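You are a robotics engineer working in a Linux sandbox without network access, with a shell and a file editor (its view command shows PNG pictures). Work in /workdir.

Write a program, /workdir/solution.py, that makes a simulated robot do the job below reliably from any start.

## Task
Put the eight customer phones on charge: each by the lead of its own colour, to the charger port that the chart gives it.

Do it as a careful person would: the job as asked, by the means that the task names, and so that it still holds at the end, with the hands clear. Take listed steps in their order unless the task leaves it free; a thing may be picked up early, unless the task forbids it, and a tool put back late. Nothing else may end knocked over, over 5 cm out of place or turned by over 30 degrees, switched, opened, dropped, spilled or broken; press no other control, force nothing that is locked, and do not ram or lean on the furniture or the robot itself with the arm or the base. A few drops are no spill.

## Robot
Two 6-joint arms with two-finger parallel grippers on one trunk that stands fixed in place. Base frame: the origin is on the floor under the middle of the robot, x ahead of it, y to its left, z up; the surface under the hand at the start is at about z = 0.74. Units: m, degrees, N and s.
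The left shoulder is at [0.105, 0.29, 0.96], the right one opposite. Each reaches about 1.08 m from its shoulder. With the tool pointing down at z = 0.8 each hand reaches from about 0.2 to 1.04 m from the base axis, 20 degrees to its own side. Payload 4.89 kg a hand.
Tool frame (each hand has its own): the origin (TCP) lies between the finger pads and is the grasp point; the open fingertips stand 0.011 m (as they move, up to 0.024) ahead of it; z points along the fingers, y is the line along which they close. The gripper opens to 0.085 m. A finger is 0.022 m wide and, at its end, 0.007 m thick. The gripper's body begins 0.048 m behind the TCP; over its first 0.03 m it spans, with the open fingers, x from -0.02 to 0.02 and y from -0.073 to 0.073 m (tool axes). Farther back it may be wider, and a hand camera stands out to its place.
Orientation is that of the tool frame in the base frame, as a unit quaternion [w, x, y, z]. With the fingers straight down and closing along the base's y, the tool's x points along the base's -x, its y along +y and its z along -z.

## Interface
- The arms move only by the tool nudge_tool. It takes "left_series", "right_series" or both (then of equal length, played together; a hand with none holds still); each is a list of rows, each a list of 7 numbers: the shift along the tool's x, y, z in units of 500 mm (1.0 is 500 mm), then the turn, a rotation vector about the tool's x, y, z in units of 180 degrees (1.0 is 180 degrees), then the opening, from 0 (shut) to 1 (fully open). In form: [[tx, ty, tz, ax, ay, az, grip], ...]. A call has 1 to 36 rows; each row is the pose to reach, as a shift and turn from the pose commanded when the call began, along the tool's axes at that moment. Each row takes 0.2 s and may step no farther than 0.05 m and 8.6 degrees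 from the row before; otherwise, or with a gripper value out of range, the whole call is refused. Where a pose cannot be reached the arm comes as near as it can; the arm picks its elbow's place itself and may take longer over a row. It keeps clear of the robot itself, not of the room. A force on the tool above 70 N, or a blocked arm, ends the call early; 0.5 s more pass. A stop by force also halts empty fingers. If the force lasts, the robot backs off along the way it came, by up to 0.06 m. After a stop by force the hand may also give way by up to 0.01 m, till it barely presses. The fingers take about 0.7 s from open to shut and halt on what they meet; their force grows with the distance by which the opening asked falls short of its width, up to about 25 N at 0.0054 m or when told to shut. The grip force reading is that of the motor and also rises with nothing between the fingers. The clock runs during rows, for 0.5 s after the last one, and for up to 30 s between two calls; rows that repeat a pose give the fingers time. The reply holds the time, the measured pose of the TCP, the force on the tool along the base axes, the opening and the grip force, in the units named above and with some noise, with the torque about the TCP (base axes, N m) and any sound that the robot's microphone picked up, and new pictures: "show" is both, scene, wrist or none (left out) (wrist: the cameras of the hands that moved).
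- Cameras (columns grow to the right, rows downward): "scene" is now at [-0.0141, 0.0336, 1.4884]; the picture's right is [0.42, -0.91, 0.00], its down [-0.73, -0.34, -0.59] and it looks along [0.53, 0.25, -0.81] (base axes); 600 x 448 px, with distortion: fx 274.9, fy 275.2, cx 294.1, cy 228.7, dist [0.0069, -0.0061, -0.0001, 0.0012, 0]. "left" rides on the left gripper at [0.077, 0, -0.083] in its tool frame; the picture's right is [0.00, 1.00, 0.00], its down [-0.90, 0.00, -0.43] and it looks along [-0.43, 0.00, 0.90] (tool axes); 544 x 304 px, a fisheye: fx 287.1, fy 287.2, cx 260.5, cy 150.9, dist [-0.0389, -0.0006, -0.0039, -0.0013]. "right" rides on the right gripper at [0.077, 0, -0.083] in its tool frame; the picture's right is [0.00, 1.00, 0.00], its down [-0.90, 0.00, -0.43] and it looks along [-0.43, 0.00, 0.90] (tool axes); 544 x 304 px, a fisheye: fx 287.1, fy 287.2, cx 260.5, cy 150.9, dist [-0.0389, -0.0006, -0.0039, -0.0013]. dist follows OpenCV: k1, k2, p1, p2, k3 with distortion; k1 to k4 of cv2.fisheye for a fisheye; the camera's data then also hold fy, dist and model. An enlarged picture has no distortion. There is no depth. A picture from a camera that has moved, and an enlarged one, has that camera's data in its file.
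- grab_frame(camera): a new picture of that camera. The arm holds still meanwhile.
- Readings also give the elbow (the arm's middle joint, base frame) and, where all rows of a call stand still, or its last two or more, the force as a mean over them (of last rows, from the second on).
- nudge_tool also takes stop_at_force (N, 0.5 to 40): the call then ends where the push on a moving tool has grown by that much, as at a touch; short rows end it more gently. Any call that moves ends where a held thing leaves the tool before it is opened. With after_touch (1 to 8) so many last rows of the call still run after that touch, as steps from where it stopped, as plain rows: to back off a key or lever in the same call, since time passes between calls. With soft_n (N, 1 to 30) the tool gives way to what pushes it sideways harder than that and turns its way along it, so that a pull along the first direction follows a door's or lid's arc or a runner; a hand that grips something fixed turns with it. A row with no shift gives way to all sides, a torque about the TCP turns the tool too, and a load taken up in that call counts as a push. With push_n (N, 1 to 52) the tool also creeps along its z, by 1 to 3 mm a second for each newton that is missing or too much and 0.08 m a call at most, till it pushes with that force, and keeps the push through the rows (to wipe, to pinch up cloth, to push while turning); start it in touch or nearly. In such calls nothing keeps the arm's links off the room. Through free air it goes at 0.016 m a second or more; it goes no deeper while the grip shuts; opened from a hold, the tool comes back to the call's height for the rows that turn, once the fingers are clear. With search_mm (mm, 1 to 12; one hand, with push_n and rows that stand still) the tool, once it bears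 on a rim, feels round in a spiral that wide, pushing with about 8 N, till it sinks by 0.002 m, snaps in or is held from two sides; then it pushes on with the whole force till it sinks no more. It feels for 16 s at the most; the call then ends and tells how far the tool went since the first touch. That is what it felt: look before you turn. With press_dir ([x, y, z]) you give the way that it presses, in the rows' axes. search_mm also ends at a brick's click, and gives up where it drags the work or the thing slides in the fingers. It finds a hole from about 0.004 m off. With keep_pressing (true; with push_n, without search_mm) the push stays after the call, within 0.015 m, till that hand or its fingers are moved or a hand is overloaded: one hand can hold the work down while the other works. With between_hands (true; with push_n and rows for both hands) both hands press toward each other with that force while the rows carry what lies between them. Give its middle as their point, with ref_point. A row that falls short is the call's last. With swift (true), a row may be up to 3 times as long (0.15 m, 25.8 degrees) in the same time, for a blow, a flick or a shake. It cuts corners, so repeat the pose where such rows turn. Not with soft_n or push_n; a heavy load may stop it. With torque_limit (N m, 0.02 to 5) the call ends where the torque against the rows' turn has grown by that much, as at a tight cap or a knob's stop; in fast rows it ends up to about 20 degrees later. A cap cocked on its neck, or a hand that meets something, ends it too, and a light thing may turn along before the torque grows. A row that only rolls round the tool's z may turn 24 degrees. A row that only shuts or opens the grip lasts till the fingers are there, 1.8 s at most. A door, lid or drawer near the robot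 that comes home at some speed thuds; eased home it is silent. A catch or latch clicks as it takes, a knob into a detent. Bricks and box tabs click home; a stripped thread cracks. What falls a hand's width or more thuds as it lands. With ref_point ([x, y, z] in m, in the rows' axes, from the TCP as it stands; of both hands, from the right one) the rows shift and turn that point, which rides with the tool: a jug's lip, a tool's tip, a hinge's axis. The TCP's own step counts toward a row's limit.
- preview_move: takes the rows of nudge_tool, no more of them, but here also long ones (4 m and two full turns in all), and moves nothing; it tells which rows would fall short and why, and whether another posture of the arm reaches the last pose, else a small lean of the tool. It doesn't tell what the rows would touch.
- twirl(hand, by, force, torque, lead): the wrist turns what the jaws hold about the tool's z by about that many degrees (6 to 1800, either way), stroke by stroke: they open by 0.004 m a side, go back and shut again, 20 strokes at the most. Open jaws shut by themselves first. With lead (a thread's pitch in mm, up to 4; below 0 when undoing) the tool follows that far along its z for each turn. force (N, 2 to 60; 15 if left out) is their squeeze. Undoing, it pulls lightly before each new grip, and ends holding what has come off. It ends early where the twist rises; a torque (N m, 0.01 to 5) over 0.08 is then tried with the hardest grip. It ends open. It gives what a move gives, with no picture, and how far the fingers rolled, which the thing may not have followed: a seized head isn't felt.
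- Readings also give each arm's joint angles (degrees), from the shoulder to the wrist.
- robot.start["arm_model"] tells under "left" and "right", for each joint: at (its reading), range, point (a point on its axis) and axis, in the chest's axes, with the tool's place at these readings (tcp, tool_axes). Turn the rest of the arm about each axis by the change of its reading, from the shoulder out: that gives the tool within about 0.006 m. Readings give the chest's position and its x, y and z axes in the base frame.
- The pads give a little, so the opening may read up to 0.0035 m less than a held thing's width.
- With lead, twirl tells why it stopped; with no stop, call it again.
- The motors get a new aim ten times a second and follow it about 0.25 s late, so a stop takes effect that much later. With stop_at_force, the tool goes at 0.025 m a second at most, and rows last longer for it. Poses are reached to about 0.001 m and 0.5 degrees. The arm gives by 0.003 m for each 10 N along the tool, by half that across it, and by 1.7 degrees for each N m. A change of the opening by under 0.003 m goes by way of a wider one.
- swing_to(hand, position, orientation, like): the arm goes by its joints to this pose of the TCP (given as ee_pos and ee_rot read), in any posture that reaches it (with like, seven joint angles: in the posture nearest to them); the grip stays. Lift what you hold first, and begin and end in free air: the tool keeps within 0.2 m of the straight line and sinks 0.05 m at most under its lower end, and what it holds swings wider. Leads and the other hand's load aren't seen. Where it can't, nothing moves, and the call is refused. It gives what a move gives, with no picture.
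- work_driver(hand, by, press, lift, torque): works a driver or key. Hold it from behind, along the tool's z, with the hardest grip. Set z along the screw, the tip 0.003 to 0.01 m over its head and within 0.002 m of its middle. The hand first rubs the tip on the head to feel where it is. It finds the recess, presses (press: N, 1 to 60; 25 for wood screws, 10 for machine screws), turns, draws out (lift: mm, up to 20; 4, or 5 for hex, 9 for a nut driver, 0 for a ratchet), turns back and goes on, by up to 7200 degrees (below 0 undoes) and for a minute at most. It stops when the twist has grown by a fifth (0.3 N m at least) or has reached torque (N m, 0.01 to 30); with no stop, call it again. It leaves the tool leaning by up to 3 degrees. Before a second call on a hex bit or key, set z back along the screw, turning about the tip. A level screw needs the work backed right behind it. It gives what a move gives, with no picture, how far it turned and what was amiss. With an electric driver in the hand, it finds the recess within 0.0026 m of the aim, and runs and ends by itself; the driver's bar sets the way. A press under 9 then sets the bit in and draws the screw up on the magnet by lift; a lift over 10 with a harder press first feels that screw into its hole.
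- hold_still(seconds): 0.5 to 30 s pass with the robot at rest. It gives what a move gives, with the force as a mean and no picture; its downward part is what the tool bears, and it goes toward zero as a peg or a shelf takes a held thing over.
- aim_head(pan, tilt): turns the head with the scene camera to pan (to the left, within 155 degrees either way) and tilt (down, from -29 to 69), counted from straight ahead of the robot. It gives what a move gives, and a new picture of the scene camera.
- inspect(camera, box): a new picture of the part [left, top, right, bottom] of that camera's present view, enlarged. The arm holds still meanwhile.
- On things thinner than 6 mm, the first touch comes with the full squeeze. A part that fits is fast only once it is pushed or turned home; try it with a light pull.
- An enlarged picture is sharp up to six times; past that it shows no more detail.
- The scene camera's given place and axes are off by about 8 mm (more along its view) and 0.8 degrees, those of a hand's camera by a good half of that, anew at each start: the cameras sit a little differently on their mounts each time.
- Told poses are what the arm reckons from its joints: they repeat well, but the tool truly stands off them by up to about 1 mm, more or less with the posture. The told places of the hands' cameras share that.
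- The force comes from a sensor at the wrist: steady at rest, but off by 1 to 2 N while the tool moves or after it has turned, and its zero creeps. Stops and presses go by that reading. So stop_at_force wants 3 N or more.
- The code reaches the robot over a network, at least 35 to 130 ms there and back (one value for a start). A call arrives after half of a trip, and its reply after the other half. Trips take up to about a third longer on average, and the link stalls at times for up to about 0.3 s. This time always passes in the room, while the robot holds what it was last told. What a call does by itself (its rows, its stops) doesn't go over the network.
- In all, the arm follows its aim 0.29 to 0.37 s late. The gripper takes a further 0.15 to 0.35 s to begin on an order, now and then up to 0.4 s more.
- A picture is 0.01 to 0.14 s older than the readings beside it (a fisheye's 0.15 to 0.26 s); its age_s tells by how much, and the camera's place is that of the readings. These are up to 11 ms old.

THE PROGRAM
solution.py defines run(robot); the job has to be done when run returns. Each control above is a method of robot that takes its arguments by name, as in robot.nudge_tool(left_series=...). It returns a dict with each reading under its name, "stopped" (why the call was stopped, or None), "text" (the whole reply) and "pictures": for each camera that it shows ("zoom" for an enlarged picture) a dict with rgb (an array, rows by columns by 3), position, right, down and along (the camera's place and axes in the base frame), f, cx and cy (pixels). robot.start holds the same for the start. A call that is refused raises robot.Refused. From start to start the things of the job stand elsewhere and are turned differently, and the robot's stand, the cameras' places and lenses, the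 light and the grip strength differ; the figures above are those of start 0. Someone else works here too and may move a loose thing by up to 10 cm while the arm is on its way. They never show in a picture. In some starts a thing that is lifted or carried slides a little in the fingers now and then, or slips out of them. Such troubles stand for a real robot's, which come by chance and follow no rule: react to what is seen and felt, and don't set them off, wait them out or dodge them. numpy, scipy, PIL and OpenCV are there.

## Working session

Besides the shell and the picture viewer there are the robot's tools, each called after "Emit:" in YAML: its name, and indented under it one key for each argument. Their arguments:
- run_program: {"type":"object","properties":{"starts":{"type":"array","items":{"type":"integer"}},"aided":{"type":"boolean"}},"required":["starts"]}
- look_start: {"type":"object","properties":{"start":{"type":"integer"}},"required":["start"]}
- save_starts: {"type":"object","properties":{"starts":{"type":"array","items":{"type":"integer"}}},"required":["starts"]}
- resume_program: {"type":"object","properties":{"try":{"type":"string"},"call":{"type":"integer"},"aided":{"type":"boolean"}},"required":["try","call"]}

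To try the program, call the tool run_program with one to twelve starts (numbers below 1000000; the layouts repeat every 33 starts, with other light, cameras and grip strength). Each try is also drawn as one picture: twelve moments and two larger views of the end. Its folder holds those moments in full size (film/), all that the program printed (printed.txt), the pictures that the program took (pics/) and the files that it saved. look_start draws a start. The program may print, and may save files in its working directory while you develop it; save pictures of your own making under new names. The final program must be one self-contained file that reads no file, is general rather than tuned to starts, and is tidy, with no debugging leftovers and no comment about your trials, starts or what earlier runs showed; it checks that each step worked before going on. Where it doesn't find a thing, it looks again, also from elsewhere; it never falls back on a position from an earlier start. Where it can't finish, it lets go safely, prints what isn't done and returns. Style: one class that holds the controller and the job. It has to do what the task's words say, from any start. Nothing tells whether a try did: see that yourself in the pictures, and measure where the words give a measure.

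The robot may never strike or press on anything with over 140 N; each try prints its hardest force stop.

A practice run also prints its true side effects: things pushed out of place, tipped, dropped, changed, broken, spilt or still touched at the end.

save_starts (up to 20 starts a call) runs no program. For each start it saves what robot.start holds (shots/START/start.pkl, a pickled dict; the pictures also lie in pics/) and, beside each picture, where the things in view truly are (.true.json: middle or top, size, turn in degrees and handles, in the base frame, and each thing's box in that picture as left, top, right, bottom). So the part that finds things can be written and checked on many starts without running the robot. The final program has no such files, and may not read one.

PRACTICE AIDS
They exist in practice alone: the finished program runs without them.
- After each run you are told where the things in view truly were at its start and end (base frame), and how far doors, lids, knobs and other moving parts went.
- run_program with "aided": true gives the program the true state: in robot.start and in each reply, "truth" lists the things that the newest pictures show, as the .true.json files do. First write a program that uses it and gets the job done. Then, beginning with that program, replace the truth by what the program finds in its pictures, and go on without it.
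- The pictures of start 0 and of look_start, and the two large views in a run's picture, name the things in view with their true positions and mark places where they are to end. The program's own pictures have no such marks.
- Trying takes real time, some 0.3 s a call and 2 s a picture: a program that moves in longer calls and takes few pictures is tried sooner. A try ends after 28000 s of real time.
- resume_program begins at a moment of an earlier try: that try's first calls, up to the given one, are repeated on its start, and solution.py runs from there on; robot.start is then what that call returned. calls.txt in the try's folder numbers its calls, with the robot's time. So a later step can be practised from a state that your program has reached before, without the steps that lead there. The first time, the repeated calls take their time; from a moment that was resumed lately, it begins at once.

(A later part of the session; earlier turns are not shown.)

```bash
cd /workdir && sed -n 1,560p src/e_main.py
```

```text
class PhoneCharger:
    """The robot's controller and the job. Poses are in the station's frame unless named told."""

    def __init__(self, robot):
        self.robot, self.reading = robot, robot.start
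        self.lenses = dict(robot.start["pictures"])
        self.random = np.random.default_rng(0)
        self.table = colour_table()
        self.aim = {hand: self.told(hand) for hand in HANDS}
        self.opening = dict.fromkeys(HANDS, FULL_OPENING)
        self.mount = {camera: np.eye(4) for camera in (*HANDS, "scene")}
        self.station = dict(self.mount)
        self.hand, self.calibrated, self.held = "left", [], None
        self.ends, self.surveys, self.riders, self.pops = [], [], set(), 0
        self.attempt, self.failed = np.eye(4), []
        self.troubles = RuntimeError, ValueError, cv2.error, robot.Refused

    # ------------------------------------------------------------ moving

    def call(self, control, **arguments):
        """Uses a control of the robot, and listens for plugs that come out."""
        reply = getattr(self.robot, control)(**arguments)
        self.pops += "pop" in re.findall(r"\w+", reply["text"])
        return reply

    def told(self, hand):
        w, x, y, z = self.reading[hand + "_ee_rot"]
        return pose(self.reading[hand + "_ee_pos"], Rotation.from_quat([x, y, z, w]).as_matrix())

    def tool(self, hand=None):
        hand = hand or self.hand
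        return np.linalg.inv(self.station[hand]) @ self.told(hand)

    def joints(self, hand, frames):
        return inverse(hand, self.station[hand] @ frames)

    def width(self):
        return self.reading[self.hand + "_gripper_width"]

    def force(self):
        return np.array(self.reading[self.hand + "_wrist_force"])

    def arm_touches(self):
        return "leant on" in self.reading["text"]

    def play(self, frames, opening=None, **options):
        """Takes the working hand through these poses, one a row. Tells why, if it stops early."""
        hand = self.hand
        if opening is not None:
            self.opening[hand] = opening
        frames = self.station[hand] @ np.array(frames)
        for part in np.array_split(frames, -(-len(frames) // 36)):
            steps = np.linalg.inv(self.aim[hand]) @ part
            rows = np.c_[steps[:, :3, 3] / 0.5,
                         Rotation.from_matrix(steps[:, :3, :3]).as_rotvec() / np.pi,
                         np.full(len(part), self.opening[hand] / FULL_OPENING)]
            self.reading = self.call("nudge_tool", **{hand + "_series": rows.tolist()}, **options)
            told = self.told(hand)
            distance, angle = apart(part[-1], told)
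            followed = distance < 0.8 * MM and angle < 0.6 or "stop_at_force" in options
            self.aim[hand] = part[-1] if followed and not self.reading["stopped"] else told
            if self.reading["stopped"]:
                return self.reading["stopped"]
        return None

    def glide(self, *goals, step=0.03, opening=None, **options):
        """A short move along straight lines."""
        frames = [np.linalg.inv(self.station[self.hand]) @ self.aim[self.hand]]
        for goal in goals:
            distance, angle = apart(frames[-1], goal)
            count = int(np.ceil(max(distance / step, angle / 6, 1)))
            share, start = np.arange(1, count + 1)[:, None] / count, frames[-1]
            turn = Rotation.from_matrix(start[:3, :3].T @ goal[:3, :3]).as_rotvec()
            frames += list(start @ twist(share * np.append(into(start, goal[:3, 3]), turn)))
        return self.play(frames[1:], opening, **options)

    def set_fingers(self, opening):
        self.play([np.linalg.inv(self.station[self.hand]) @ self.aim[self.hand]], opening)

    def phones(self):
        kinds = [COLOURS[end.colour] for end in self.ends if end.name == "phone"]
        return [box_at(slot, kind.half, 0.006, 0, kind.height)
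                for slot, kind in zip(SLOTS, kinds or [COLOURS["blue"]] * 8)]

    def seated_plugs(self):
        """Boxes round the seated plugs and round the stiff first stretches of their cables."""
        boxes = []
        for end in (end for end in self.ends if end.seated):
            shape, stiff = end.shape, SLEEVE.length + (0.005 if end.name == "phone" else 0.012)
            halves = abs(end.seats[0, :2, 1:3]) @ [shape.width, shape.thick] / 2
            boxes += [box_at(end.socket, *halves, 0, shape.length),
                      box_at(end.socket, SLEEVE.narrow, SLEEVE.narrow, 0, shape.length + stiff)]
        return boxes

    def loops(self, sway=0):
        """The box, if any, in which the cables of finished leads arch."""
        across = [either.socket[1] for end in self.ends if end.seated and end.name == "phone"
                  for either in (end, end.other)]
        return [np.add((-0.01, 0.12, min(across), max(across), 0, 0.215), sway)] if across else []

    def room(self, hand, frames, opening, shy=False, sag=0.0):
        """For tool poses: the room to spare (negative: it collides), and how deep in the loops.

        A shy hand keeps its fingers and camera out of the loops altogether. Each degree past a
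        joint's limit counts as 2 mm. The wrist needs room to sag where the hand is to press.
        """
        joints = self.joints(hand, frames)
        excess = np.degrees(np.maximum(JOINT_LOW - joints, joints - JOINT_HIGH).max(-1))
        within = excess < 10
        room, tangle = np.full(within.shape, -1.0), np.zeros(within.shape)
        if not within.any():
            return room, tangle
        station, balls, other = self.station[hand], tool_balls(opening), HANDS[hand == "left"]
        tool = carried(frames[within], balls[:, :3])
        arm, arm_radii = arm_balls(hand, joints[within])
        arm = into(station, arm)
        moving = np.concatenate([tool[:, 20:], arm[:, :18]], 1)
        radii = np.append(balls[20:, 3] + 2 * MM, arm_radii[:18] + 0.01)
        rest = self.told(other) if hand == self.hand else pose(PARKED[other], FINGERS_DOWN)
        others, other_radii = arm_balls(other, inverse(other, rest))
        others = into(station, np.vstack([others, out_of(rest, balls[20:, :3])]))
        below = [DESK, *FURNITURE, *self.phones(), *self.seated_plugs()]
        boxes, hooks = below + WALLS, balls[:, 2] > -0.12
        room[within] = np.min([
            (box_distance(tool[:, hooks], shy * self.loops()) - balls[hooks, 3]).min(1),
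            np.where(excess[within] > 0, -2 * MM * excess[within], 1),
            (box_distance(tool[:, :20], boxes[1:]) - balls[:20, 3]).min(1),
            tool[:, :20, 2].min(1), (box_distance(moving, boxes) - radii).min(1),
            (box_distance(arm[:, 28:] - sag * UP, below) - arm_radii[28:] - 0.01).min(1),
            (box_distance(out_of(station, moving), TRUNK) - radii).min(1),
            ball_distance(moving, radii + 0.02, others, np.append(other_radii, balls[20:, 3])),
            ball_distance(moving[:, :-10], radii[:-10], arm[:, 18:28], arm_radii[18:28]),
            ball_distance(tool, balls[:, 3] + 0.01, arm[:, 8:15], arm_radii[8:15])], 0)
        for chance, sway in SWAYS:
            depths = balls[:, 3] - box_distance(tool, self.loops(sway))
            tangle[within] += chance * np.maximum(depths, 0).max(1)
        return room, tangle

    def effort(self, hand, frames, start=None):
        """How far the joints are from the start, in radians."""
        start = self.tool(hand) if start is None else start
        return np.nan_to_num(np.linalg.norm(
            self.joints(hand, frames) - self.joints(hand, start), axis=-1), nan=99)

    def leg(self, start, goal):
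        """Poses along a straight line, turning as they would if the joints ran evenly."""
        ends = self.joints(self.hand, np.array([start, goal]))
        swing = np.linalg.norm(ends[1] - ends[0])
        count = int(max(apart(start, goal)[0] / 0.011, swing / 0.03)) + 2
        turns = self.station[self.hand][:3, :3].T @ forward(
            self.hand, np.linspace(*ends, count))[:, :3, :3]
        return pose(np.linspace(start[:3, 3], goal[:3, 3], count), turns)[1:]

    def route(self, start, stops, goal, opening):
        """The cost and poses of a free way by these places; the tool leans there as it must."""
        hand, places = self.hand, [start[:3, 3]]
        for stop in (*stops, goal[:3, 3]):
            pieces = int(np.linalg.norm(stop - places[-1]) / 0.15) + 1 if stops else 1
            places += list(np.linspace(places[-1], stop, pieces + 1)[1:])
        direct = self.leg(start, goal)[:, :3, :3]
        bearing, lean = grid(range(0, 360, 45), (20, 40, 65)).T
        leans = np.vstack([[np.eye(3)], turned(bearing, lean) @ turned(-bearing)])
        stages = direct[np.linspace(0, len(direct) - 1, 6).astype(int)]
        turns = (leans[:, None] @ stages).reshape(-1, 3, 3)
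        layers = [start[None], *(pose(place, turns) for place in places[1:-1]), goal[None]]
        joints = [np.nan_to_num(self.joints(hand, layer)) for layer in layers]
        tolls = []
        for k in range(1, len(layers)):
            room, tangle = self.room(hand, layers[k], opening)
            barred = (room < 0) & (k < len(layers) - 1)
            tolls.append(np.where(barred, np.inf, 150 * np.maximum(0.03 - room, 0) + 100 * tangle)
                         + ((joints[k - 1][:, None] - joints[k]) ** 2).sum(-1)
                         / (np.linalg.norm(places[k] - places[k - 1]) + 0.1))
        least = np.full(len(tolls), -MM)
        least[-1] += np.clip(self.room(hand, goal[None], opening)[0][0], -3 * MM, 0)
        least[0] = min(least[0], self.room(hand, start[None], opening)[0][0] - MM)
        for _ in range(8):
            total, before = np.zeros(1), []
            for toll in tolls:
                before.append((total[:, None] + toll).argmin(0))
                total = (total[:, None] + toll).min(0)
            if np.isinf(total[0]):
                break
            picks = [0]
            for links in reversed(before):
                picks.insert(0, links[picks[0]])
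            legs = [self.leg(layers[k][picks[k]], layers[k + 1][picks[k + 1]])
                    for k in range(len(tolls))]
            rooms = [self.room(hand, leg, opening) for leg in legs]
            blocked = [k for k, (room, _) in enumerate(rooms) if room.min() < least[k]]
            if not blocked:
                room, tangle = np.hstack(rooms)
                return len(room) + 300 * (np.maximum(0.012 - room, 0) + tangle).sum(), legs
            for k in blocked:
                near = [np.linalg.norm(joints[j] - joints[j][picks[j]], axis=1) < 0.45
                        for j in (k, k + 1)]
                tolls[k][np.ix_(*near)] = np.inf
        return np.inf, None

    def travel(self, goal, ways=None, opening=None, step=0.047, ranked=False):
        """Moves the working hand by the best of the given ways, or else over what is in its way.

        Of ranked ways it takes the first that is free.
        """
        start = self.tool()
        if ways is None:
            ways = [[]] + [[np.append(frame[:2, 3], height) for frame in (start, goal)
                            if frame[2, 3] < height] for height in (0.12, 0.3, 0.42)]
            middle = (start[:3, 3] + goal[:3, 3]) / 2
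            detours = self.random.normal(middle, 0.07, (3, 3))
            ways += [[stop] for stop in (middle, start[:3, 3], *detours)]
        wide = opening or self.width()
        cost, legs = np.inf, None
        for stops in ways:
            if legs is None or not ranked and cost > 1.5 * len(self.leg(start, goal)) + 15:
                cost, legs = min((cost, legs), self.route(start, stops, goal, wide),
                                 key=lambda option: option[0])
        if legs is None:
            raise RuntimeError("no free way for the arm")
        rows, last = [start], start
        for leg in legs:
            for frame in leg:
                distance, angle = apart(rows[-1], frame)
                if distance > step or angle > 7.8:
                    rows.append(last)
                last = frame
            rows.append(last)
        stopped = self.play(rows[1:] + 3 * [goal], opening)
        if stopped or apart(self.tool(), goal)[0] > 0.012:
            raise RuntimeError(f"the arm did not arrive ({stopped or 'it fell short'})")

    def park(self):
        rest = np.linalg.inv(self.station[self.hand]) @ pose(PARKED[self.hand], FINGERS_DOWN)
        if apart(self.tool(), rest)[0] > 0.02:
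            self.travel(rest)

    def use(self, hand):
        """Makes this the working hand, with the other one parked."""
        if hand != self.hand:
            self.park()
            self.hand = hand

    # ------------------------------------------------------------ looking

    def look(self, point, radius, camera=None):
        """An enlarged picture round a point. A hand's camera is placed by its tool's reading."""
        camera = camera or self.hand
        lens, station, mount = self.lenses[camera], self.station[camera], self.mount[camera]
        eye = self.told(camera) @ HAND_CAMERA if camera in HANDS else view_of(lens).told
        ray = into(eye @ mount, out_of(station, point))
        size = np.array(lens["rgb"].shape[1::-1])
        half = int(np.clip(lens["f"] * np.arctan(radius / np.linalg.norm(ray)), 45, size[1] / 2))
        corner = np.clip(lens_pixel(lens, ray), half, size - half).astype(int) - half
        box = np.append(corner, corner + 2 * half).tolist()
        view = view_of(self.call("inspect", camera=camera, box=box)["pictures"]["zoom"])
        view.told, view.frame = eye, np.linalg.inv(station) @ eye @ mount
        return view

    def look_at_desk(self, point, radius):
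        """A picture in which the leads' colours are labelled."""
        view = self.look(point, radius)
        solids = [box_corners(box) for box in FURNITURE + self.phones() + self.seated_plugs()]
        solids += [out_of(self.tool(), grid([-0.012, 0.012], [side * self.width() / 2, side * (
            self.width() / 2 + 0.009)], [-0.04, finger_reach(self.width())])) for side in (-1, 1)]
        view.hidden = hidden_pixels(view, solids) | beyond_desk(view)
        view.colours = label_colours(view, self.table)
        view.labels = view.colours * ~view.hidden
        return view

    def viewpoint(self, hand, point, sights, distance, field, then=None):
        """The cost and tool pose of the handiest view of a point along one of these lines."""
        count = 4000
        yaw, bearing = self.random.uniform(-180, 180, (2, count))
        rots = (turned(bearing, 65 * self.random.random(count)) @ turned(yaw) @ FINGERS_DOWN)
        for k, near in enumerate((self.tool(hand), self.tool(hand) if then is None else then)):
            rots[k::6] = near[:3, :3] @ Rotation.from_rotvec(
                self.random.normal(0, 0.12, rots[k::6, 0].shape)).as_matrix()
        sights = sights[self.random.integers(len(sights), size=count)]
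        rays = (sights[:, None] @ rots)[:, 0]
< truncated lines 280-294 >
...nd remembers it."""
        options = []
        for hand, slant in product(self.calibrated, slants):
            cost, frame = self.viewpoint(hand, spot, self.sights(*slant), 0.4, (0.05, 0.2))
            options.append((cost + slant[1] / 8 + 8 * (hand != self.hand), hand, frame))
        cost, hand, frame = min(options, key=lambda option: option[0])
        if np.isinf(cost):
            return None
        self.use(hand)
        self.travel(frame, opening=FULL_OPENING)
        view = self.look_at_desk(spot, 0.17)
        view.spot = spot
        elsewhere = [old for old in self.surveys if np.linalg.norm(old.spot - spot) > 0.04]
        self.surveys = [view, *elsewhere]
        return view

    def clutter(self, points, label, surveys=None):
        """For points on the desk: 1 where another lead was last seen, 0 where it was bare."""
        clutter, unseen = np.full(points.shape[:-1], 0.15), np.ones(points.shape[:-1], bool)
        loose = [end.label for end in self.ends if not end.seated and end.label != label]
        for view in surveys or self.surveys:
            pixels = project(view, points * [1, 1, 0])
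            shown = unseen & (sample((~view.hidden).astype(np.float32), pixels) > 0.5)
            taken = cv2.morphologyEx(np.isin(view.labels, loose).astype(np.float32),
                                     cv2.MORPH_OPEN, np.ones((2, 2)))
            clutter[shown] = sample(cv2.dilate(taken, np.ones((19, 19))), pixels)[shown]
            unseen &= ~shown
        clutter[box_distance(points, FURNITURE + WALLS) < 0.005] = 2.0
        return clutter + np.maximum(DESK[0] + 0.05 - points[..., 0], 0) / 0.01

    def find_station(self):
        """Places the station roughly with the head's camera, turning the head if need be."""
        for head in (None, (20, 48), (0, 45), (35, 50)):
            if head:
                self.aim_head(*head)
            station, likeness = spot_station(view_of(self.lenses["scene"]))
            if likeness > 0.72:
                self.station = dict.fromkeys(self.station, station)
                return
        raise RuntimeError("the charging station is not in sight")

    def aim_head(self, pan, tilt):
        self.reading = self.call("aim_head", pan=float(pan), tilt=float(tilt))
        self.lenses["scene"] = self.reading["pictures"]["scene"]

    def fingertips(self):
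        """For each finger: a picture, its tip in the tool's frame and the pixel that shows it."""
        found = []
        for side in (-1, 1):
            tip = np.array([0, side * self.width() / 2, finger_reach(self.width())])
            view = self.look(out_of(self.tool(), tip), 0.02)
            view.frame = HAND_CAMERA @ self.mount[self.hand]
            found.append((view, tip, spot_fingertip(view, tip)))
        return found

    def calibrate(self):
        """Fixes the station and the hand's camera, by the charger's lamps and the fingers.

        Where these two do not agree, more views of the lamps alone have to do.
        """
        hand, sightings, fingers = self.hand, [], []
        side = 1 if hand == "left" else -1
        wide = [(0, 0.36, 0.17, (0, 15), (-180, 180)), (0, 0.42, 0.2, (10, 30), (-60, 60))]
        close = [(0.06, 0.16, 0.05, (48, 58), (-15, 15)), (0.05, 0.19, 0.06, (35, 45), (50, 75)),
                 (0.06, 0.21, 0.06, (0, 15), (-180, 180)), (0.02, 0.19, 0.06, (30, 45), (-70, -30))]
        for k, (along, distance, radius, slant, bearing) in enumerate(2 * wide + 2 * close):
            if (k < 4) == bool(sightings):
                continue
            point = LAMPS.mean(0) + [0, side * along, 0]
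            cost, frame = self.viewpoint(hand, point, self.sights(*slant, bearing), distance,
                                         (0.06, 0.2))
            if np.isinf(cost):
                continue
            self.travel(frame, opening=FULL_OPENING)
            view, station = self.look(point, radius), self.station[hand]
            view.frame = station @ view.frame
            pixels = find_lamps(view, station[2, 3] + LAMPS[0, 2])
            if not sightings:
                station = match_lamp_row(view, pixels, station)
            if station is None or len(match_lamps(view, pixels, station)[0]) < 2:
                continue
            sightings.append((view, *match_lamps(view, pixels, station)))
            count = len(sightings)
            fingers += self.fingertips() if 3 <= count <= 6 else []
            self.station[hand], self.mount[hand], miss = adjust(
                sightings, fingers if 5 <= count <= 6 else [], station)
            if count >= 5 and miss < 0.03 * count:
                self.calibrated.append(hand)
                for camera in self.station.keys() - self.calibrated:
                    self.station[camera] = self.station[hand]
                return
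        raise RuntimeError("the charger's lamps were not made out")

    def read_colours(self, points, radius):
        """The colours of the chart's icons or of the phones, seen from the head."""
        for turn in (0, 12, -12):
            ray = out_of(self.station["scene"], points.mean(0)) - self.lenses["scene"]["position"]
            if turn or unit(ray) @ self.lenses["scene"]["along"] < 0.9:
                self.aim_head(np.degrees(np.arctan2(ray[1], ray[0])) + turn,
                              np.degrees(np.arcsin(-unit(ray)[2])))
            view = self.look(points.mean(0), radius, "scene")
            names, mismatch = name_colours(view, points, 0.025)
            if mismatch < 0.45:
                return names
        raise RuntimeError("the colours of the chart or the phones were not made out")

    def read_job(self):
        """Lists both ends of each lead with their sockets, from the left phone to the right."""
        self.ends, chart = [], self.read_colours(ICONS, 0.2)
        for slot, colour in zip(SLOTS, self.read_colours(SLOTS + [-0.028, 0, 0.12], 0.17)):
            kind, label = COLOURS[colour], list(COLOURS).index(colour) + 1
            pair = [Record(colour=colour, label=label, name=name, socket=socket, seated=None,
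                           shape=Record(**vars(PLUGS[plug]), pale=colour == "white"), near=None,
                           laid=None, bearings=[],
                           seats=pose(socket, turned(np.array(yaws), 90)))
                    for name, plug, socket, yaws in (
                        ("charger", "usb", PORTS[chart.index(colour)], (0, 180)),
                        ("phone", kind.plug, slot + kind.height * UP,
                         (90, 270) if kind.plug == "flat" else range(0, 360, 15)))]
            pair[0].other, pair[1].other = pair[1], pair[0]
            self.ends += pair

    def sightings_of(self, end, views):
        """The two likeliest poses of this plug or, if it is loose, of the lead's other one."""
        found = []
        for view in views:
            spotted = {e.name: [] if e.seated else spot_plugs(view, e.label, e.shape, self.random)
                       for e in (end, end.other)}
            for which in (end, end.other):
                for likeness, plug in spotted[which.name]:
                    doubtful = any(rival > likeness + (0.08 if which.name == "phone" else -0.08)
                                   and apart(plug, other)[0] < 0.012
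                                   for rival, other in spotted[which.other.name])
                    if likeness > 0.72:
                        merit = likeness - 0.3 * doubtful - 0.15 * (which is not end)
                        found.append((merit, which, plug))
        return [sighting[1:] for sighting in sorted(found, key=lambda sighting: -sighting[0])[:2]]

    def search(self, end):
        """Yields new pictures of where the lead may lie, with its trace if that is central."""
        near, old = end.near, [view.spot for view in self.surveys]
        trace = max((trace_lead(view, end.label) for view in self.surveys), key=len, default=[])
        if near is None and len(trace):
            near = trace.mean(0)
        likely = end.socket * [1, 2, 0] if near is None else near * [1, 1, 0]
        spots = sorted(SEARCH_SPOTS, key=lambda spot: np.linalg.norm(spot - likely) + 0.3 * any(
            near is None and np.allclose(spot, seen) for seen in old))
        for spot in spots if near is None else [likely, *spots]:
            if end.other.seated and np.linalg.norm((spot - end.other.socket)[:2]) > 0.3:
                continue
            for _ in range(2):
                view = self.survey(spot)
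                if view is None:
                    break
                trace = [] if end.other.seated else trace_lead(view, end.label)
                middle = np.mean(trace, 0) * [1, 1, 0] if len(trace) else spot
                central, spot = np.linalg.norm(middle - spot) < 0.05, middle
                yield view, trace if central else []
                if central:
                    break

    def look_past_glare(self, end, view):
        """A slanting picture of a lead, if any: from above a plug may shine like the wood."""
        trace = trace_lead(view, end.label)
        slanting = self.survey(trace.mean(0) if len(trace) else view.spot, [(28, 38)])
        return [slanting] if slanting else []

    # ------------------------------------------------------------ taking plugs up

    def approach(self, end, held):
        """For each way round: the tool's pose over the socket and with the plug home."""
        home = end.seats @ np.linalg.inv(held)[..., None, :, :]
        back, height = (0.012, 0.19 - end.socket[2]) if end.name == "phone" else (0.025, 0.03)
        return shifted(home, back * unit(home[..., :3, 2] * [-1, -1, 0]) + height * UP), home

    def seat_costs(self, hand, end, held, width):
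        """What it costs to plug in with such a hold, for each way round."""
        before, home = self.approach(end, held)
        stages = np.array([before, home, backed_off(home)])
        room, tangle = self.room(hand, stages, width + 0.006, sag=0.014)
        lean = unit(home[..., :3, 2] * [1, 1, 0])
        awkward = 4 * (1 - lean[..., 0]) if end.name == "charger" else 2 * (1 - lean[..., 1])
        lack = np.maximum(-room.min(0) / MM, 0)
        return np.where(lack > 5, np.inf, 8 * lack + awkward + 20 * tangle.mean(0))

    def choose_grip(self, end, plug, views=(), swivels=(0, 15, 30, 40, 50, 60)):
        """The best grip on a lying plug; direct if it can be plugged in with that grip."""
        best = None
        for swivel in sorted({*swivels, *(-swivel for swivel in swivels)}, key=abs):
            if best and best.cost < 8 + abs(swivel) / 10:
                break
            grips = grips_of(end.shape, plug, swivel)
            tools, holds = np.array([(grip.tool, squeezed(end.shape, grip.held))
                                     for grip in grips]).swapaxes(0, 1)
            width, stages = max(grip.width for grip in grips), np.array([tools, hovering(tools)])
            for hand in self.calibrated:
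                room, tangle = self.room(hand, stages, width + 0.014, shy=True)
                plugging = np.full(len(grips), np.inf)
                if not swivel and (end.name == "charger" or end.other.seated):
                    plugging = self.seat_costs(hand, end, holds, width).min(1)
                costs = (np.minimum(plugging, 7) + 0.5 * self.effort(hand, tools)
                         + 30 * tangle.max(0) + 2.5 * (hand != self.hand) + tightness(room.min(0))
                         + sum(4 * nearness(tools, failed) for failed in self.failed))
                for grip, cost, direct in zip(grips, costs, plugging < 7):
                    cost += (grip.flaw + abs(grip.slope - (40 if direct else 85)) / 25
                             + 1.5 * (direct and grip.side < 0))
                    if cost < (best.cost if best else np.inf):
                        crowd, gap = finger_gap(views, grip)
                        cost += 40 * crowd
                        if not best or cost < best.cost:
                            best = Record(**vars(grip), cost=cost, crowd=crowd, end=end, hand=hand,
                                          opening=grip.width + 2 * gap, direct=direct)
        return best

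    def line_up(self, end, plug):
        """Measures a plug from close by and ends hovering at it. Gives the grip, or None."""
        views, grip = [], self.choose_grip(end, plug)
        for _ in range(4):
            if grip is None:
                return None
            if grip.hand != self.hand:
                views = []
            self.use(grip.hand)
            self.attempt = grip.tool
            hover, middle = hovering(grip.tool), out_of(plug, [-end.shape.length / 2, 0, 0])
            if not views:
                across = np.cross(middle - (hover @ HAND_CAMERA)[:3, 3], plug[:3, 0])
                sights = self.sights(5, 42)
                sights = sights[np.argsort(-abs(sights @ across))]
                for count, distance in ((60, 0.2), (100, 0.28)):
                    cost, frame = self.viewpoint(self.hand, middle, sights[:count], distance,
                                                 (0.17, 0.55), hover)
                    if np.isfinite(cost):
                        self.travel(frame, opening=grip.width + 0.024)
                        views.append(self.look_at_desk(middle, 0.04))
                        break
            self.travel(hover, opening=grip.width + 0.014)
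            views.append(self.look_at_desk(middle, grip.width / 2 + 0.026))
            plug, share = measure_plug(views[-3:], end.label, end.shape, plug, self.random)
            if share < 0.55 or share < 0.8 and not end.other.seated and share < measure_plug(
                    views[-3:], end.label, end.other.shape, plug, self.random)[1]:
                return None
            grip = self.choose_grip(end, plug, views[-3:])
            if grip and grip.hand == self.hand:
                distance, angle = apart(hovering(grip.tool), hover)
                if distance < 0.02 and angle < 20:
                    return grip if grip.crowd < 0.12 else None
        return None

    def line_up_on_cable(self, end, view, trace):
        """Hovers at a free stretch of the cable, which may be double. Gives the grip, or None."""
        cable = Record(name="cable", colour=end.colour, label=end.label, shape=CABLE, other=end)
        options = []
        for rank, stretch in enumerate(straight_stretches(trace, self.random)):
            grip = len(options) < 10 and self.choose_grip(cable, stretch, [view])
            if grip and grip.crowd < 0.2:
                options.append((grip.cost - 200 * grip.opening + rank / 10, grip))
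        if not options:
            return None
        grip = min(options, key=lambda option: option[0])[1]
        grip.width += CABLE.width
        self.use(grip.hand)
        self.attempt = grip.tool
        self.travel(hovering(grip.tool), opening=grip.opening)
        return grip

    def rider_on(self, end, view, before):
```

```bash
cd /workdir && sed -n 561,1060p src/e_main.py
```

```text
        """A loose lead that has come along with this one, and so may be hooked on it."""
        own = trace_lead(view, end.label)
        for other in self.ends[::2]:
            trace = trace_lead(view, other.label)
            if len(own) and len(trace) and not (other.seated or other.other.seated):
                gap = cKDTree(own).query(trace)[0].min()
                new = np.mean(self.clutter(trace, end.label, before) == 0) > 0.6
                if gap < 4 * MM if other.label in self.riders else gap < 0.06 and new:
                    self.riders.add(other.label)
                    other.near, other.laid = trace.mean(0), None
                    return other
        return None

    def find_grip(self, end):
        """Hovers at the plug, or else at the lead's other plug or its cable. None if it can't.

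        A lead that is hooked on this one has to be taken away first.
        """
        earlier = self.sightings_of(end, self.surveys) if end.near is None else []
        if end.laid is not None:
            earlier, end.laid = [(end, end.laid)], None
        for which, plug in earlier:
            if grip := self.line_up(which, plug):
                return grip
        tried, before = [], self.surveys
        for view, trace in self.search(end):
            if end.other.seated and (rider := self.rider_on(end, view, before)):
                return self.find_grip(rider)
            sightings = self.sightings_of(end, [view])
            if (sightings or len(trace)) and all(which is not end for which, _ in sightings):
                sightings = self.sightings_of(end, [view, *self.look_past_glare(end, view)])
            for which, plug in sightings:
                if all(which is not other or apart(plug, old)[0] > 0.01 for other, old in tried):
                    tried.append((which, plug))
                    if grip := self.line_up(which, plug):
                        return grip
            if len(trace) and (grip := self.line_up_on_cable(end, view, trace)):
                return grip
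        return None

    def holding(self):
        shape = self.held.end.shape
        return (max(shape.thick - 2.5 * MM, 0.8 * MM) < self.width()
                < max(shape.width, self.held.width) + 1.8 * MM)

    def close_on(self, grip):
        self.held = grip
        self.set_fingers(0.0)
        if not self.holding():
            raise RuntimeError("the fingers did not close on it")

    def pick(self, grip):
        """Goes down from hovering and takes hold; for a cable, right down to the desk."""
        self.glide(shifted(grip.tool, 0.016 * UP), opening=grip.opening)
        before = self.force()
        self.glide(grip.tool, grip.tool, step=0.007)
        if (self.force()[2] - before[2] > (6 if grip.direct else 11) or self.arm_touches()
                or apart(self.tool(), grip.tool)[0] > 4 * MM):
            raise RuntimeError("the fingers did not get down beside it")
        if grip.end.name == "cable":
            self.glide(shifted(grip.tool, -5 * MM * UP), step=MM, stop_at_force=3)
        self.close_on(grip)
        grip.held = squeezed(grip.end.shape, grip.held, self.width())
        if grip.direct:
            grip.direct = self.seat_costs(self.hand, grip.end, grip.held, grip.width).min() < 20

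    def over_socket(self):
        """The tool's pose, moved up or down till the held plug's tip just clears the socket."""
        end, tool = self.held.end, self.tool()
        height = end.socket[2] + end.shape.tip[-1, 0] + 1.5 * MM
        return shifted(tool, (height - (tool @ self.held.held)[2, 3]) * UP)

    def lean(self, start, way):
        """Moves the held plug a little to the side, and tells whether something stopped it."""
        return self.glide(start, shifted(start, 0.009 * way), step=0.0016, stop_at_force=4.5)

    def draw_out(self):
        """Lifts the held plug out of its socket. A phone is leant, so its slot holds it back."""
        over = self.over_socket()
        if self.held.end.name == "phone":
            for start, way in ((self.tool(), LEFT), (over, -LEFT)):
                self.lean(start, way)
                leant = shifted(self.tool(), 1.5 * MM * way)
                self.glide(leant, shifted(leant, 0.013 * UP), step=0.003)
        self.glide(shifted(over, 0.012 * UP), step=0.004)

    def unplug(self, end):
        """Draws a seated plug out with the grip that put it in, tipped if the arm needs room."""
        grip, tips = end.seated, np.arange(-18, 19, 3)
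        self.use(grip.hand)
        tools = shifted(grip.tool @ pose([0, 0, FINGER_TIP], turned(pitch=tips))
                        @ pose([0, 0, -FINGER_TIP]), abs(tips)[:, None] / 8 * MM * UP)
        room = self.room(self.hand, np.array([tools, backed_off(tools)]), grip.width + 0.006)[0]
        tool = tools[(np.minimum(room, 0).min(0) / MM - abs(tips) / 10).argmax()]
        grip.tool, grip.held = tool, np.linalg.inv(tool) @ grip.tool @ grip.held
        self.travel(backed_off(grip.tool), opening=grip.width + 0.006)
        self.glide(grip.tool, grip.tool, step=0.01)
        self.close_on(grip)
        self.draw_out()
        if not self.pops:
            self.glide(grip.tool, step=0.003, stop_at_force=10)
            raise RuntimeError(f"its plug did not come out of the {end.name}")
        self.pops, end.seated, grip.direct = 0, None, False
        self.glide(shifted(grip.tool, [-0.08, 0, 0.05] if end.name == "charger" else 0.06 * UP))

    # ------------------------------------------------------------ carrying and laying out

    def carry(self, stops, goal):
        """Brings the held plug by these places to the goal, lifting a loose lead clear first."""
        if self.tool()[2, 3] < 0.05:
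            self.glide(hovering(self.tool()), step=0.02)
        here, loose = self.tool()[:3, 3], not self.held.end.other.seated
        ways = [stops, [here + 0.04 * UP, *stops], [stop + 0.02 * UP for stop in stops]]
        if loose:
            ways, extra = [], 0.16 * (self.held.end.label in self.riders)
            for height, wide in product((0.42 + extra, 0.35 + extra, 0.27), (0.24, 0.19)):
                way = [(min(here[0], 0.24), here[1])]
                if here[0] > -0.04:
                    side = np.copysign(wide, here[1])
                    way += [(min(here[0], 0.2), side), (-0.1, side)]
                way = [np.append(place, height) for place in (*way, stops[0][:2])]
                ways.append([here - 0.05 * self.tool()[:3, 2], *way, *stops])
        self.travel(goal, ways, step=0.035, ranked=loose)
        if not self.holding():
            raise RuntimeError("it slipped out of the fingers")

    def overpass(self, end):
        """Places by which a lead's loose end rises to its socket, with the cable kept in front."""
        across = end.socket[1] - 0.012
        stops = [np.array([-0.11, (across + end.other.socket[1]) / 2, 0.2]),
                 np.array([-0.01, across, 0.25])]
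        return stops if end.name == "phone" else stops[:1]

    def lying_places(self, count=2500):
        """Random ways to put the held plug down, the best first: costs, plug and tool poses.

        A plug that its cable rolls the awkward way lies flatter if the cable curves to the right.
        A dangling end has to touch down well away from the desk's edge.
        """
        grip, end, draw = self.held, self.held.end, self.random.uniform
        shape, tied = end.shape, end.other.seated
        flat = grip.skew if shape.width == shape.thick else 180 * round(grip.skew / 180)
        places, yaw = draw((-0.25, -0.34, 0), (-0.08, 0.28, 0), (count, 3)), draw(0, 360, count)
        costs = np.zeros(count)
        if tied:
            bearing, curl = draw(125, 240, count), draw(-25, 15) - 55 * (20 < grip.skew - flat < 68)
            reach = 0.215 - abs(curl) / 2500
            places = end.other.socket * [1, 1, 0] + reach * turned(bearing)[:, :, 0]
            yaw = bearing + curl
            costs += 3 * (abs(bearing[:, None] - end.bearings) < 12).sum(1)
        rolled = (skew_of(grip.held) - grip.skew + 90) % 180 - 90
        bank = (grip.skew + rolled - flat) * self.random.choice([0, 0, 0.33, 0.67, 1], count)
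        heights = breadth(shape, bank + 90)[:, None] / 2
        plugs = pose(places + heights * UP, turned(yaw, 0, flat + bank))
        tools = plugs @ np.linalg.inv(grip.held)
        lowest = carried(tools, finger_corners(grip.width + 0.01))[..., 2].min(1)
        tools = shifted(tools, np.maximum(1.2 * MM - lowest, 0)[:, None] * UP)
        if end.name == "cable":
            plugs = pose(places, turned(yaw + 90))
        if not tied:
            outward = -0.16 - carried(plugs, np.array([[-0.28, 0, 0]]))[:, 0, 0]
            costs += (50 if end.name == "charger" else 200) * np.maximum(outward, 0)
        strip = grid(np.linspace(-0.08 if tied else -0.33, 0.02, 16), (-0.02, 0, 0.02), [0])
        cover = self.clutter(carried(plugs, strip), end.label).mean(1)
        stages = np.array([tools, hovering(tools)])
        room = self.room(self.hand, stages, grip.width + 0.014, shy=True)[0].min(0)
        costs += 20 * cover + self.effort(self.hand, tools) + abs(bank) / 12
        return [(costs[k], plugs[k], tools[k]) for k in np.argsort(costs) if room[k] > 0]

    def outcomes(self, plug):
        """Where the plug that is wanted next may come to rest, if the held one is put down so.

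        A lead that is plugged in at its other end keeps its new bearing, but springs back in shape.
        """
        grip, end = self.held, self.held.end
        if not end.other.seated:
            return [plug if end.name == "charger" else plug @ pose([-0.32, 0, 0], turned(180))]
        foot, old = end.other.socket * [1, 1, 0], grip.tool @ grip.held
        bearing = bearing_of(plug[:3, 3] - foot)
        relaxed = pose([0.185, 0, 5 * MM], turned([-25, 15], 0, grip.skew))
        return [*(pose(foot, turned(bearing)) @ relaxed),
                pose(foot, turned(bearing - bearing_of(old[:3, 3] - foot))) @ shifted(old, -foot)]

    def lay_out(self):
        """Puts the held lead down before the charger, where it can be gripped better."""
        grip, end, tied = self.held, self.held.end, self.held.end.other.seated
        wanted = end if tied or end.name == "charger" else end.other
        if tied and not grip.direct:
            end.bearings.append(bearing_of((grip.tool @ grip.held)[:3, 3] - end.other.socket))
        options = []
        for cost, plug, tool in self.lying_places()[::15 if tied else 3][:40]:
            after = [self.choose_grip(wanted, lying, swivels=[0]) for lying in self.outcomes(plug)]
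            later = np.mean([next_grip.cost if next_grip else 20 for next_grip in after])
            options.append((cost + later, plug, tool))
            if len(options) > 10 and min(option[0] for option in options) < cost + 2.5:
                break
        if not options:
            raise RuntimeError("there is no room to lay it out")
        _, plug, tool = min(options, key=lambda option: option[0])
        if tied:
            end.bearings.append(bearing_of(plug[:3, 3] - end.other.socket))
        near, stops = (plug + 2 * self.outcomes(plug)[0])[:3, 3] / 3, [tool[:3, 3] + 0.03 * UP]
        if not tied:
            stops.insert(0, stops[0] + 0.3 * UP - 0.27 * plug[:3, 0])
        elif self.tool()[0, 3] > 0 and self.tool()[2, 3] > 0.1:
            stops = self.overpass(end)[::-1] + stops
        self.carry(stops, shifted(tool, 0.01 * UP))
        self.glide(tool, step=0.005)
        self.release(0.014, hovering(tool))
        wanted.near, wanted.laid = near, plug if end.name == "charger" else None

    def release(self, gap, away):
        self.set_fingers(self.held.width + gap)
        self.held = None
        self.glide(away, step=0.02)

    def withdraw(self):
        """Backs the open hand away wrist first, so that no cable stays hooked over it."""
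        swings = twist(self.random.normal(0, 0.35, (400, 6)) * np.repeat([0, 1], 3))
        frames = self.tool() @ swings @ pose([0, 0, -0.08])
        room, tangle = self.room(self.hand, frames, self.width())
        costs = self.effort(self.hand, frames) + 30 * tangle + tightness(room - 0.01)
        with suppress(*self.troubles):
            self.travel(frames[costs.argmin()], [[]] if np.isfinite(costs.min()) else [])

    # ------------------------------------------------------------ plugging in

    def landing(self, end):
        """The way from the port to a bare place where the loose end can be taken up again."""
        options, tied = [], Record(**{**vars(end.other), "other": Record(seated=True)})
        around = grid(np.linspace(-0.06, 0.05, 8), np.linspace(-0.04, 0.04, 5), [0])
        for bearing in range(140, 231, 10):
            plug = pose(end.socket * [1, 1, 0] + 5 * MM * UP, turned(bearing)) @ pose([0.2, 0, 0])
            spots = out_of(plug, around)
            grip = self.choose_grip(tied, plug, swivels=[0])
            options.append((10 * self.clutter(spots, end.label).mean() + abs(bearing - 190) / 40
                            + (grip.cost if grip else 20) / 3, bearing))
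        return turned(min(options)[1])[:, 0]

    def check_hold(self):
        """Measures again how the plug sits in the fingers."""
        if not self.holding():
            raise RuntimeError("it slipped out of the fingers")
        tool, grip, shape = self.tool(), self.held, self.held.end.shape
        grip.held = squeezed(shape, grip.held, self.width())
        guess = tool @ grip.held
        view = self.look(out_of(guess, [-shape.length / 2, 0, 0]), 0.028)
        view.pads = Record(tool=tool, gap=self.width())
        rolled = shape.width > shape.thick and abs(grip.held[1, 2]) > 0.07
        across = 1 - 0.6 * abs(grip.held[1, 1:3])
        spread = np.r_[1.5 * MM, 0.5 * MM * across, 0.12 if rolled else 0.04, 0.04 * across[::-1]]
        axes = [3, 0, 1, 2, 4, 5] if rolled else [0, 1, 2, 4, 5]
        steps = np.diag([2.5 * MM, 2 * MM, 2 * MM, 0.2, 0.09, 0.09])[axes]
        changes = [0 * spread]
        changes += [way * step for far in (1, 2) for step in steps for way in (far, -far)]
        best = 0.0
        for k, change in enumerate(changes):
            plug, share = fit_plug([view], shape, about_middle(guess, shape, change), spread)
            share -= 0.04 * change.any()
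            if share > max(best, 0.7):
                grip.held = np.linalg.inv(tool) @ plug
            best = max(best, share)
            if best > 0.85 and k >= 2 * rolled:
                break
        if best < 0.6:
            raise RuntimeError("it has shifted in the fingers")

    def best_seat(self):
        """The handiest way round for the held plug, and the tool's pose over the socket."""
        grip, end = self.held, self.held.end
        before, home = self.approach(end, grip.held)
        costs = (self.seat_costs(self.hand, end, grip.held, grip.width)
                 + 0.4 * self.effort(self.hand, home))
        if np.isinf(costs.min()) or into(grip.held, finger_corners(self.width()))[:, 0].max() > MM:
            raise RuntimeError("it has shifted in the fingers")
        return end.seats[costs.argmin()], before[costs.argmin()]

    def sticks(self):
        """Lifts the held plug off the socket, unless the phone comes along: then it goes back.

        A lifted phone is felt by its slot, which stops the plug on both sides.
        """
        pressed, over = self.tool(), self.over_socket()
        self.glide(over, step=0.004)
        if self.held.end.name == "phone" and self.lean(over, -LEFT) and self.lean(over, LEFT):
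            self.glide(over, pressed, step=0.0016, stop_at_force=8)
            return True
        self.glide(over, shifted(over, 0.012 * UP), step=0.004)
        return False

    def push_home(self, seat):
        """Feels for the socket with the held plug, pushes it in and tells whether it is home.

        A phone rocks with a tip that is dragged across it, so that way it is tapped first.
        A plug that has gone in only partly is gripped higher up and pushed again.
        """
        end, held = self.held.end, self.held.held
        tip, home = end.shape.tip[-1, 0], seat @ np.linalg.inv(held)
        above = shifted(home, (tip + 2.5 * MM) * UP)

        def depth():
            return tip + seat[2, 3] - (self.tool() @ held)[2, 3]

        def snapped():
            return "snap" in self.reading["text"] and depth() > MM

        def press(*way, force):
            self.glide(*way, shifted(way[-1], -(tip + 0.01) * UP), step=0.0016, stop_at_force=force)
            return snapped()

        def press_on():
            entered = depth() > (1 if end.name == "phone" else 2.5) * MM
            return entered and not self.arm_touches() and press(self.tool(), force=27)

        self.glide(shifted(home, (tip - depth()) * UP), above, above, step=0.015)
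        aim = shifted(above, (above - self.tool())[:3, 3] * [0.8, 0.8, 0]
                      + 0.5 * MM * unit(home[:3, 2] * [1, 1, 0]))
        for across in (0, -1.8 * MM, 1.8 * MM) if end.name == "phone" else [0]:
            start = shifted(aim, across * LEFT)
            if press(self.over_socket(), start, start, force=18 if end.name == "phone" else 8):
                return True
            if not self.reading["stopped"] or self.arm_touches():
                break
            if press_on():
                return True
        else:
            start = shifted(aim, -1.5 * MM * UP)
            self.glide(self.over_socket(), aim, start, step=0.004)
            self.play([start] * 3, push_n=18, search_mm=4, press_dir=(-home[2, :3]).tolist())
            if snapped() or press_on():
                return True
        if not self.sticks():
            return False
        self.set_fingers(self.width() + 4 * MM)
        self.glide(shifted(self.tool(), 4 * MM * UP))
        self.close_on(self.held)
        return press(self.tool(), force=27) or self.sticks()

    def press_flush(self, seat):
        """Presses a plug that has snapped in right down, if its body may still stand off."""
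        gap = (self.tool() @ self.held.held - seat)[2, 3]
        if gap > 0.4 * MM and not self.arm_touches():
            beyond = shifted(self.tool(), -(gap + 0.012) * UP)
            self.glide(beyond, beyond, step=0.0016, stop_at_force=32)
            self.glide(self.tool())

    def clear_socket(self, seat, before):
        """Brushes cables off the socket with the plug's tip, then looks if a phone has moved."""
        end = self.held.end
        over = shifted(seat @ np.linalg.inv(self.held.held), (end.shape.tip[-1, 0] + 1.5 * MM) * UP)
        strokes = shifted(over, [(0.016, 0, 0), (-0.016, 0, 0)])
        strokes = strokes[self.room(self.hand, strokes, self.width())[0] > -2 * MM]
        self.glide(over, *strokes, over, step=0.005, stop_at_force=8)
        self.glide(before, before, step=0.015)
        if end.name == "phone":
            place = spot_socket(self.look(end.socket, 0.025), end.socket, end.shape)
            if place is not None:
                end.seats[:, :3, 3] = place

    def insert(self):
        """Carries the held plug to its socket, plugs it in and lets go."""
        grip, end = self.held, self.held.end
        if end.other.seated:
            stops = self.overpass(end)
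        else:
            outward, foot = self.landing(end), end.socket * [1, 1, 0]
            end.other.near = foot + 0.19 * outward
            stops = [foot + 0.28 * outward + 0.3 * UP, foot + 0.2 * outward + 0.165 * UP]
        self.carry(stops, self.best_seat()[1])
        for along in (0, 1.3 * MM, -1.3 * MM):
            if self.pops:
                raise RuntimeError("a plug was heard to come out")
            self.check_hold()
            seat, before = self.best_seat()
            if apart(before, self.tool())[1] > 20:
                self.travel(before, [[]])
            if self.push_home(shifted(seat, [along, 0, 0])):
                self.press_flush(seat)
                end.seated, grip.tool = grip, self.tool()
                self.release(0.007, backed_off(grip.tool))
                self.withdraw()
                return
            self.clear_socket(seat, before)
        raise RuntimeError("its plug did not go into the socket")

    # ------------------------------------------------------------ the job

    def check_plugs(self):
        """Looks at the seated plugs from a few sides, and strikes off those that are not there."""
        for end in self.ends:
            end.seen = 0.0 if end.seated else 1.0
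        views = 0
        for bearing in (35, -35, 55, -55, 20, -20):
            doubtful = [end for end in self.ends if end.seen < 0.75]
            if not doubtful or views > 2:
                break
            cost, frame = self.viewpoint(
                self.hand, np.mean([end.socket for end in doubtful], 0),
                self.sights(42, 58, (bearing - 8, bearing + 8)), 0.38, (0.1, 0.3))
            if np.isfinite(cost):
                self.travel(frame, opening=FULL_OPENING)
                view, views = None, views + 1
                for end in doubtful:
                    if view is None or not in_picture(view, project(view, end.socket), 80):
                        view = self.look_at_desk(end.socket - [0, 0.04, 0], 0.13)
                    end.seen = max(end.seen, standing_share(view, end))
        for end in sorted(self.ends, key=lambda end: end.seen):
            if views > 1 and end.seen < (0.75 if self.pops > 0 else 0.1):
                print(f"The {end.colour} lead has come out of the {end.name}.")
                end.seated, end.near, self.pops = None, end.socket, self.pops - 1
        self.pops = 0

    def connect(self, pair):
        """Plugs one lead into the charger and then into its phone."""
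        for _ in range(14):
            try:
                if self.pops:
                    self.check_plugs()
                end = next((end for end in pair if not end.seated), None)
                if end is None:
                    return
                if grip := self.find_grip(end):
                    self.pick(grip)
                elif end.other.seated:
                    self.unplug(end.other)
                else:
                    print(f"The {end.colour} lead was not found where it can be gripped.")
                    return
                if self.held.direct and self.held.end is end:
                    self.insert()
                else:
                    self.lay_out()
            except self.troubles as trouble:
                print(f"The {pair[0].colour} lead: {trouble}.")
                self.failed.append(self.attempt)
                for either in pair:
                    either.near = self.tool()[:3, 3]
                self.recover()

    def recover(self):
        """Puts down what the fingers still hold and gets them clear."""
        for _ in range(3):
            if self.held and self.width() > 0.8 * MM and self.tool()[2, 3] > 0.04:
                if not getattr(self.held.end, "seated", None):
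                    with suppress(*self.troubles):
                        self.lay_out()
        with suppress(*self.troubles):
            if self.held:
                self.release(0.008, hovering(self.tool()))
            elif self.tool()[2, 3] < 0.1:
                self.glide(hovering(self.tool()))
            else:
                self.withdraw()

    def prepare(self):
        """Finds the station and reads the job. The left hand can do it alone if it must."""
        self.calibrated = []
        self.find_station()
        for self.hand in HANDS[::-1]:
            self.park()
        self.read_job()
        with suppress(*self.troubles):
            self.use("right")
            self.calibrate()
        self.use("left")
        self.calibrate()
        self.survey(SEARCH_SPOTS[2])

    def done(self):
        return self.ends and all(end.seated for end in self.ends) and not self.pops

    def run(self):
        for _ in range(6):
            try:
                if "left" not in self.calibrated:
                    self.prepare()
                for end in self.ends[::2]:
                    self.connect((end, end.other))
                self.check_plugs()
                self.park()
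            except self.troubles as trouble:
                print(f"Trouble: {trouble}.")
                self.recover()
                continue
            if self.done():
                print("All eight phones are on charge.")
                return
        undone = [f"the {end.colour} lead to the {end.name}" for end in self.ends if not end.seated]
        print("Not done:", ", ".join(undone) or ("the last check" if self.ends else "all leads"))


def run(robot):
    PhoneCharger(robot).run()
```

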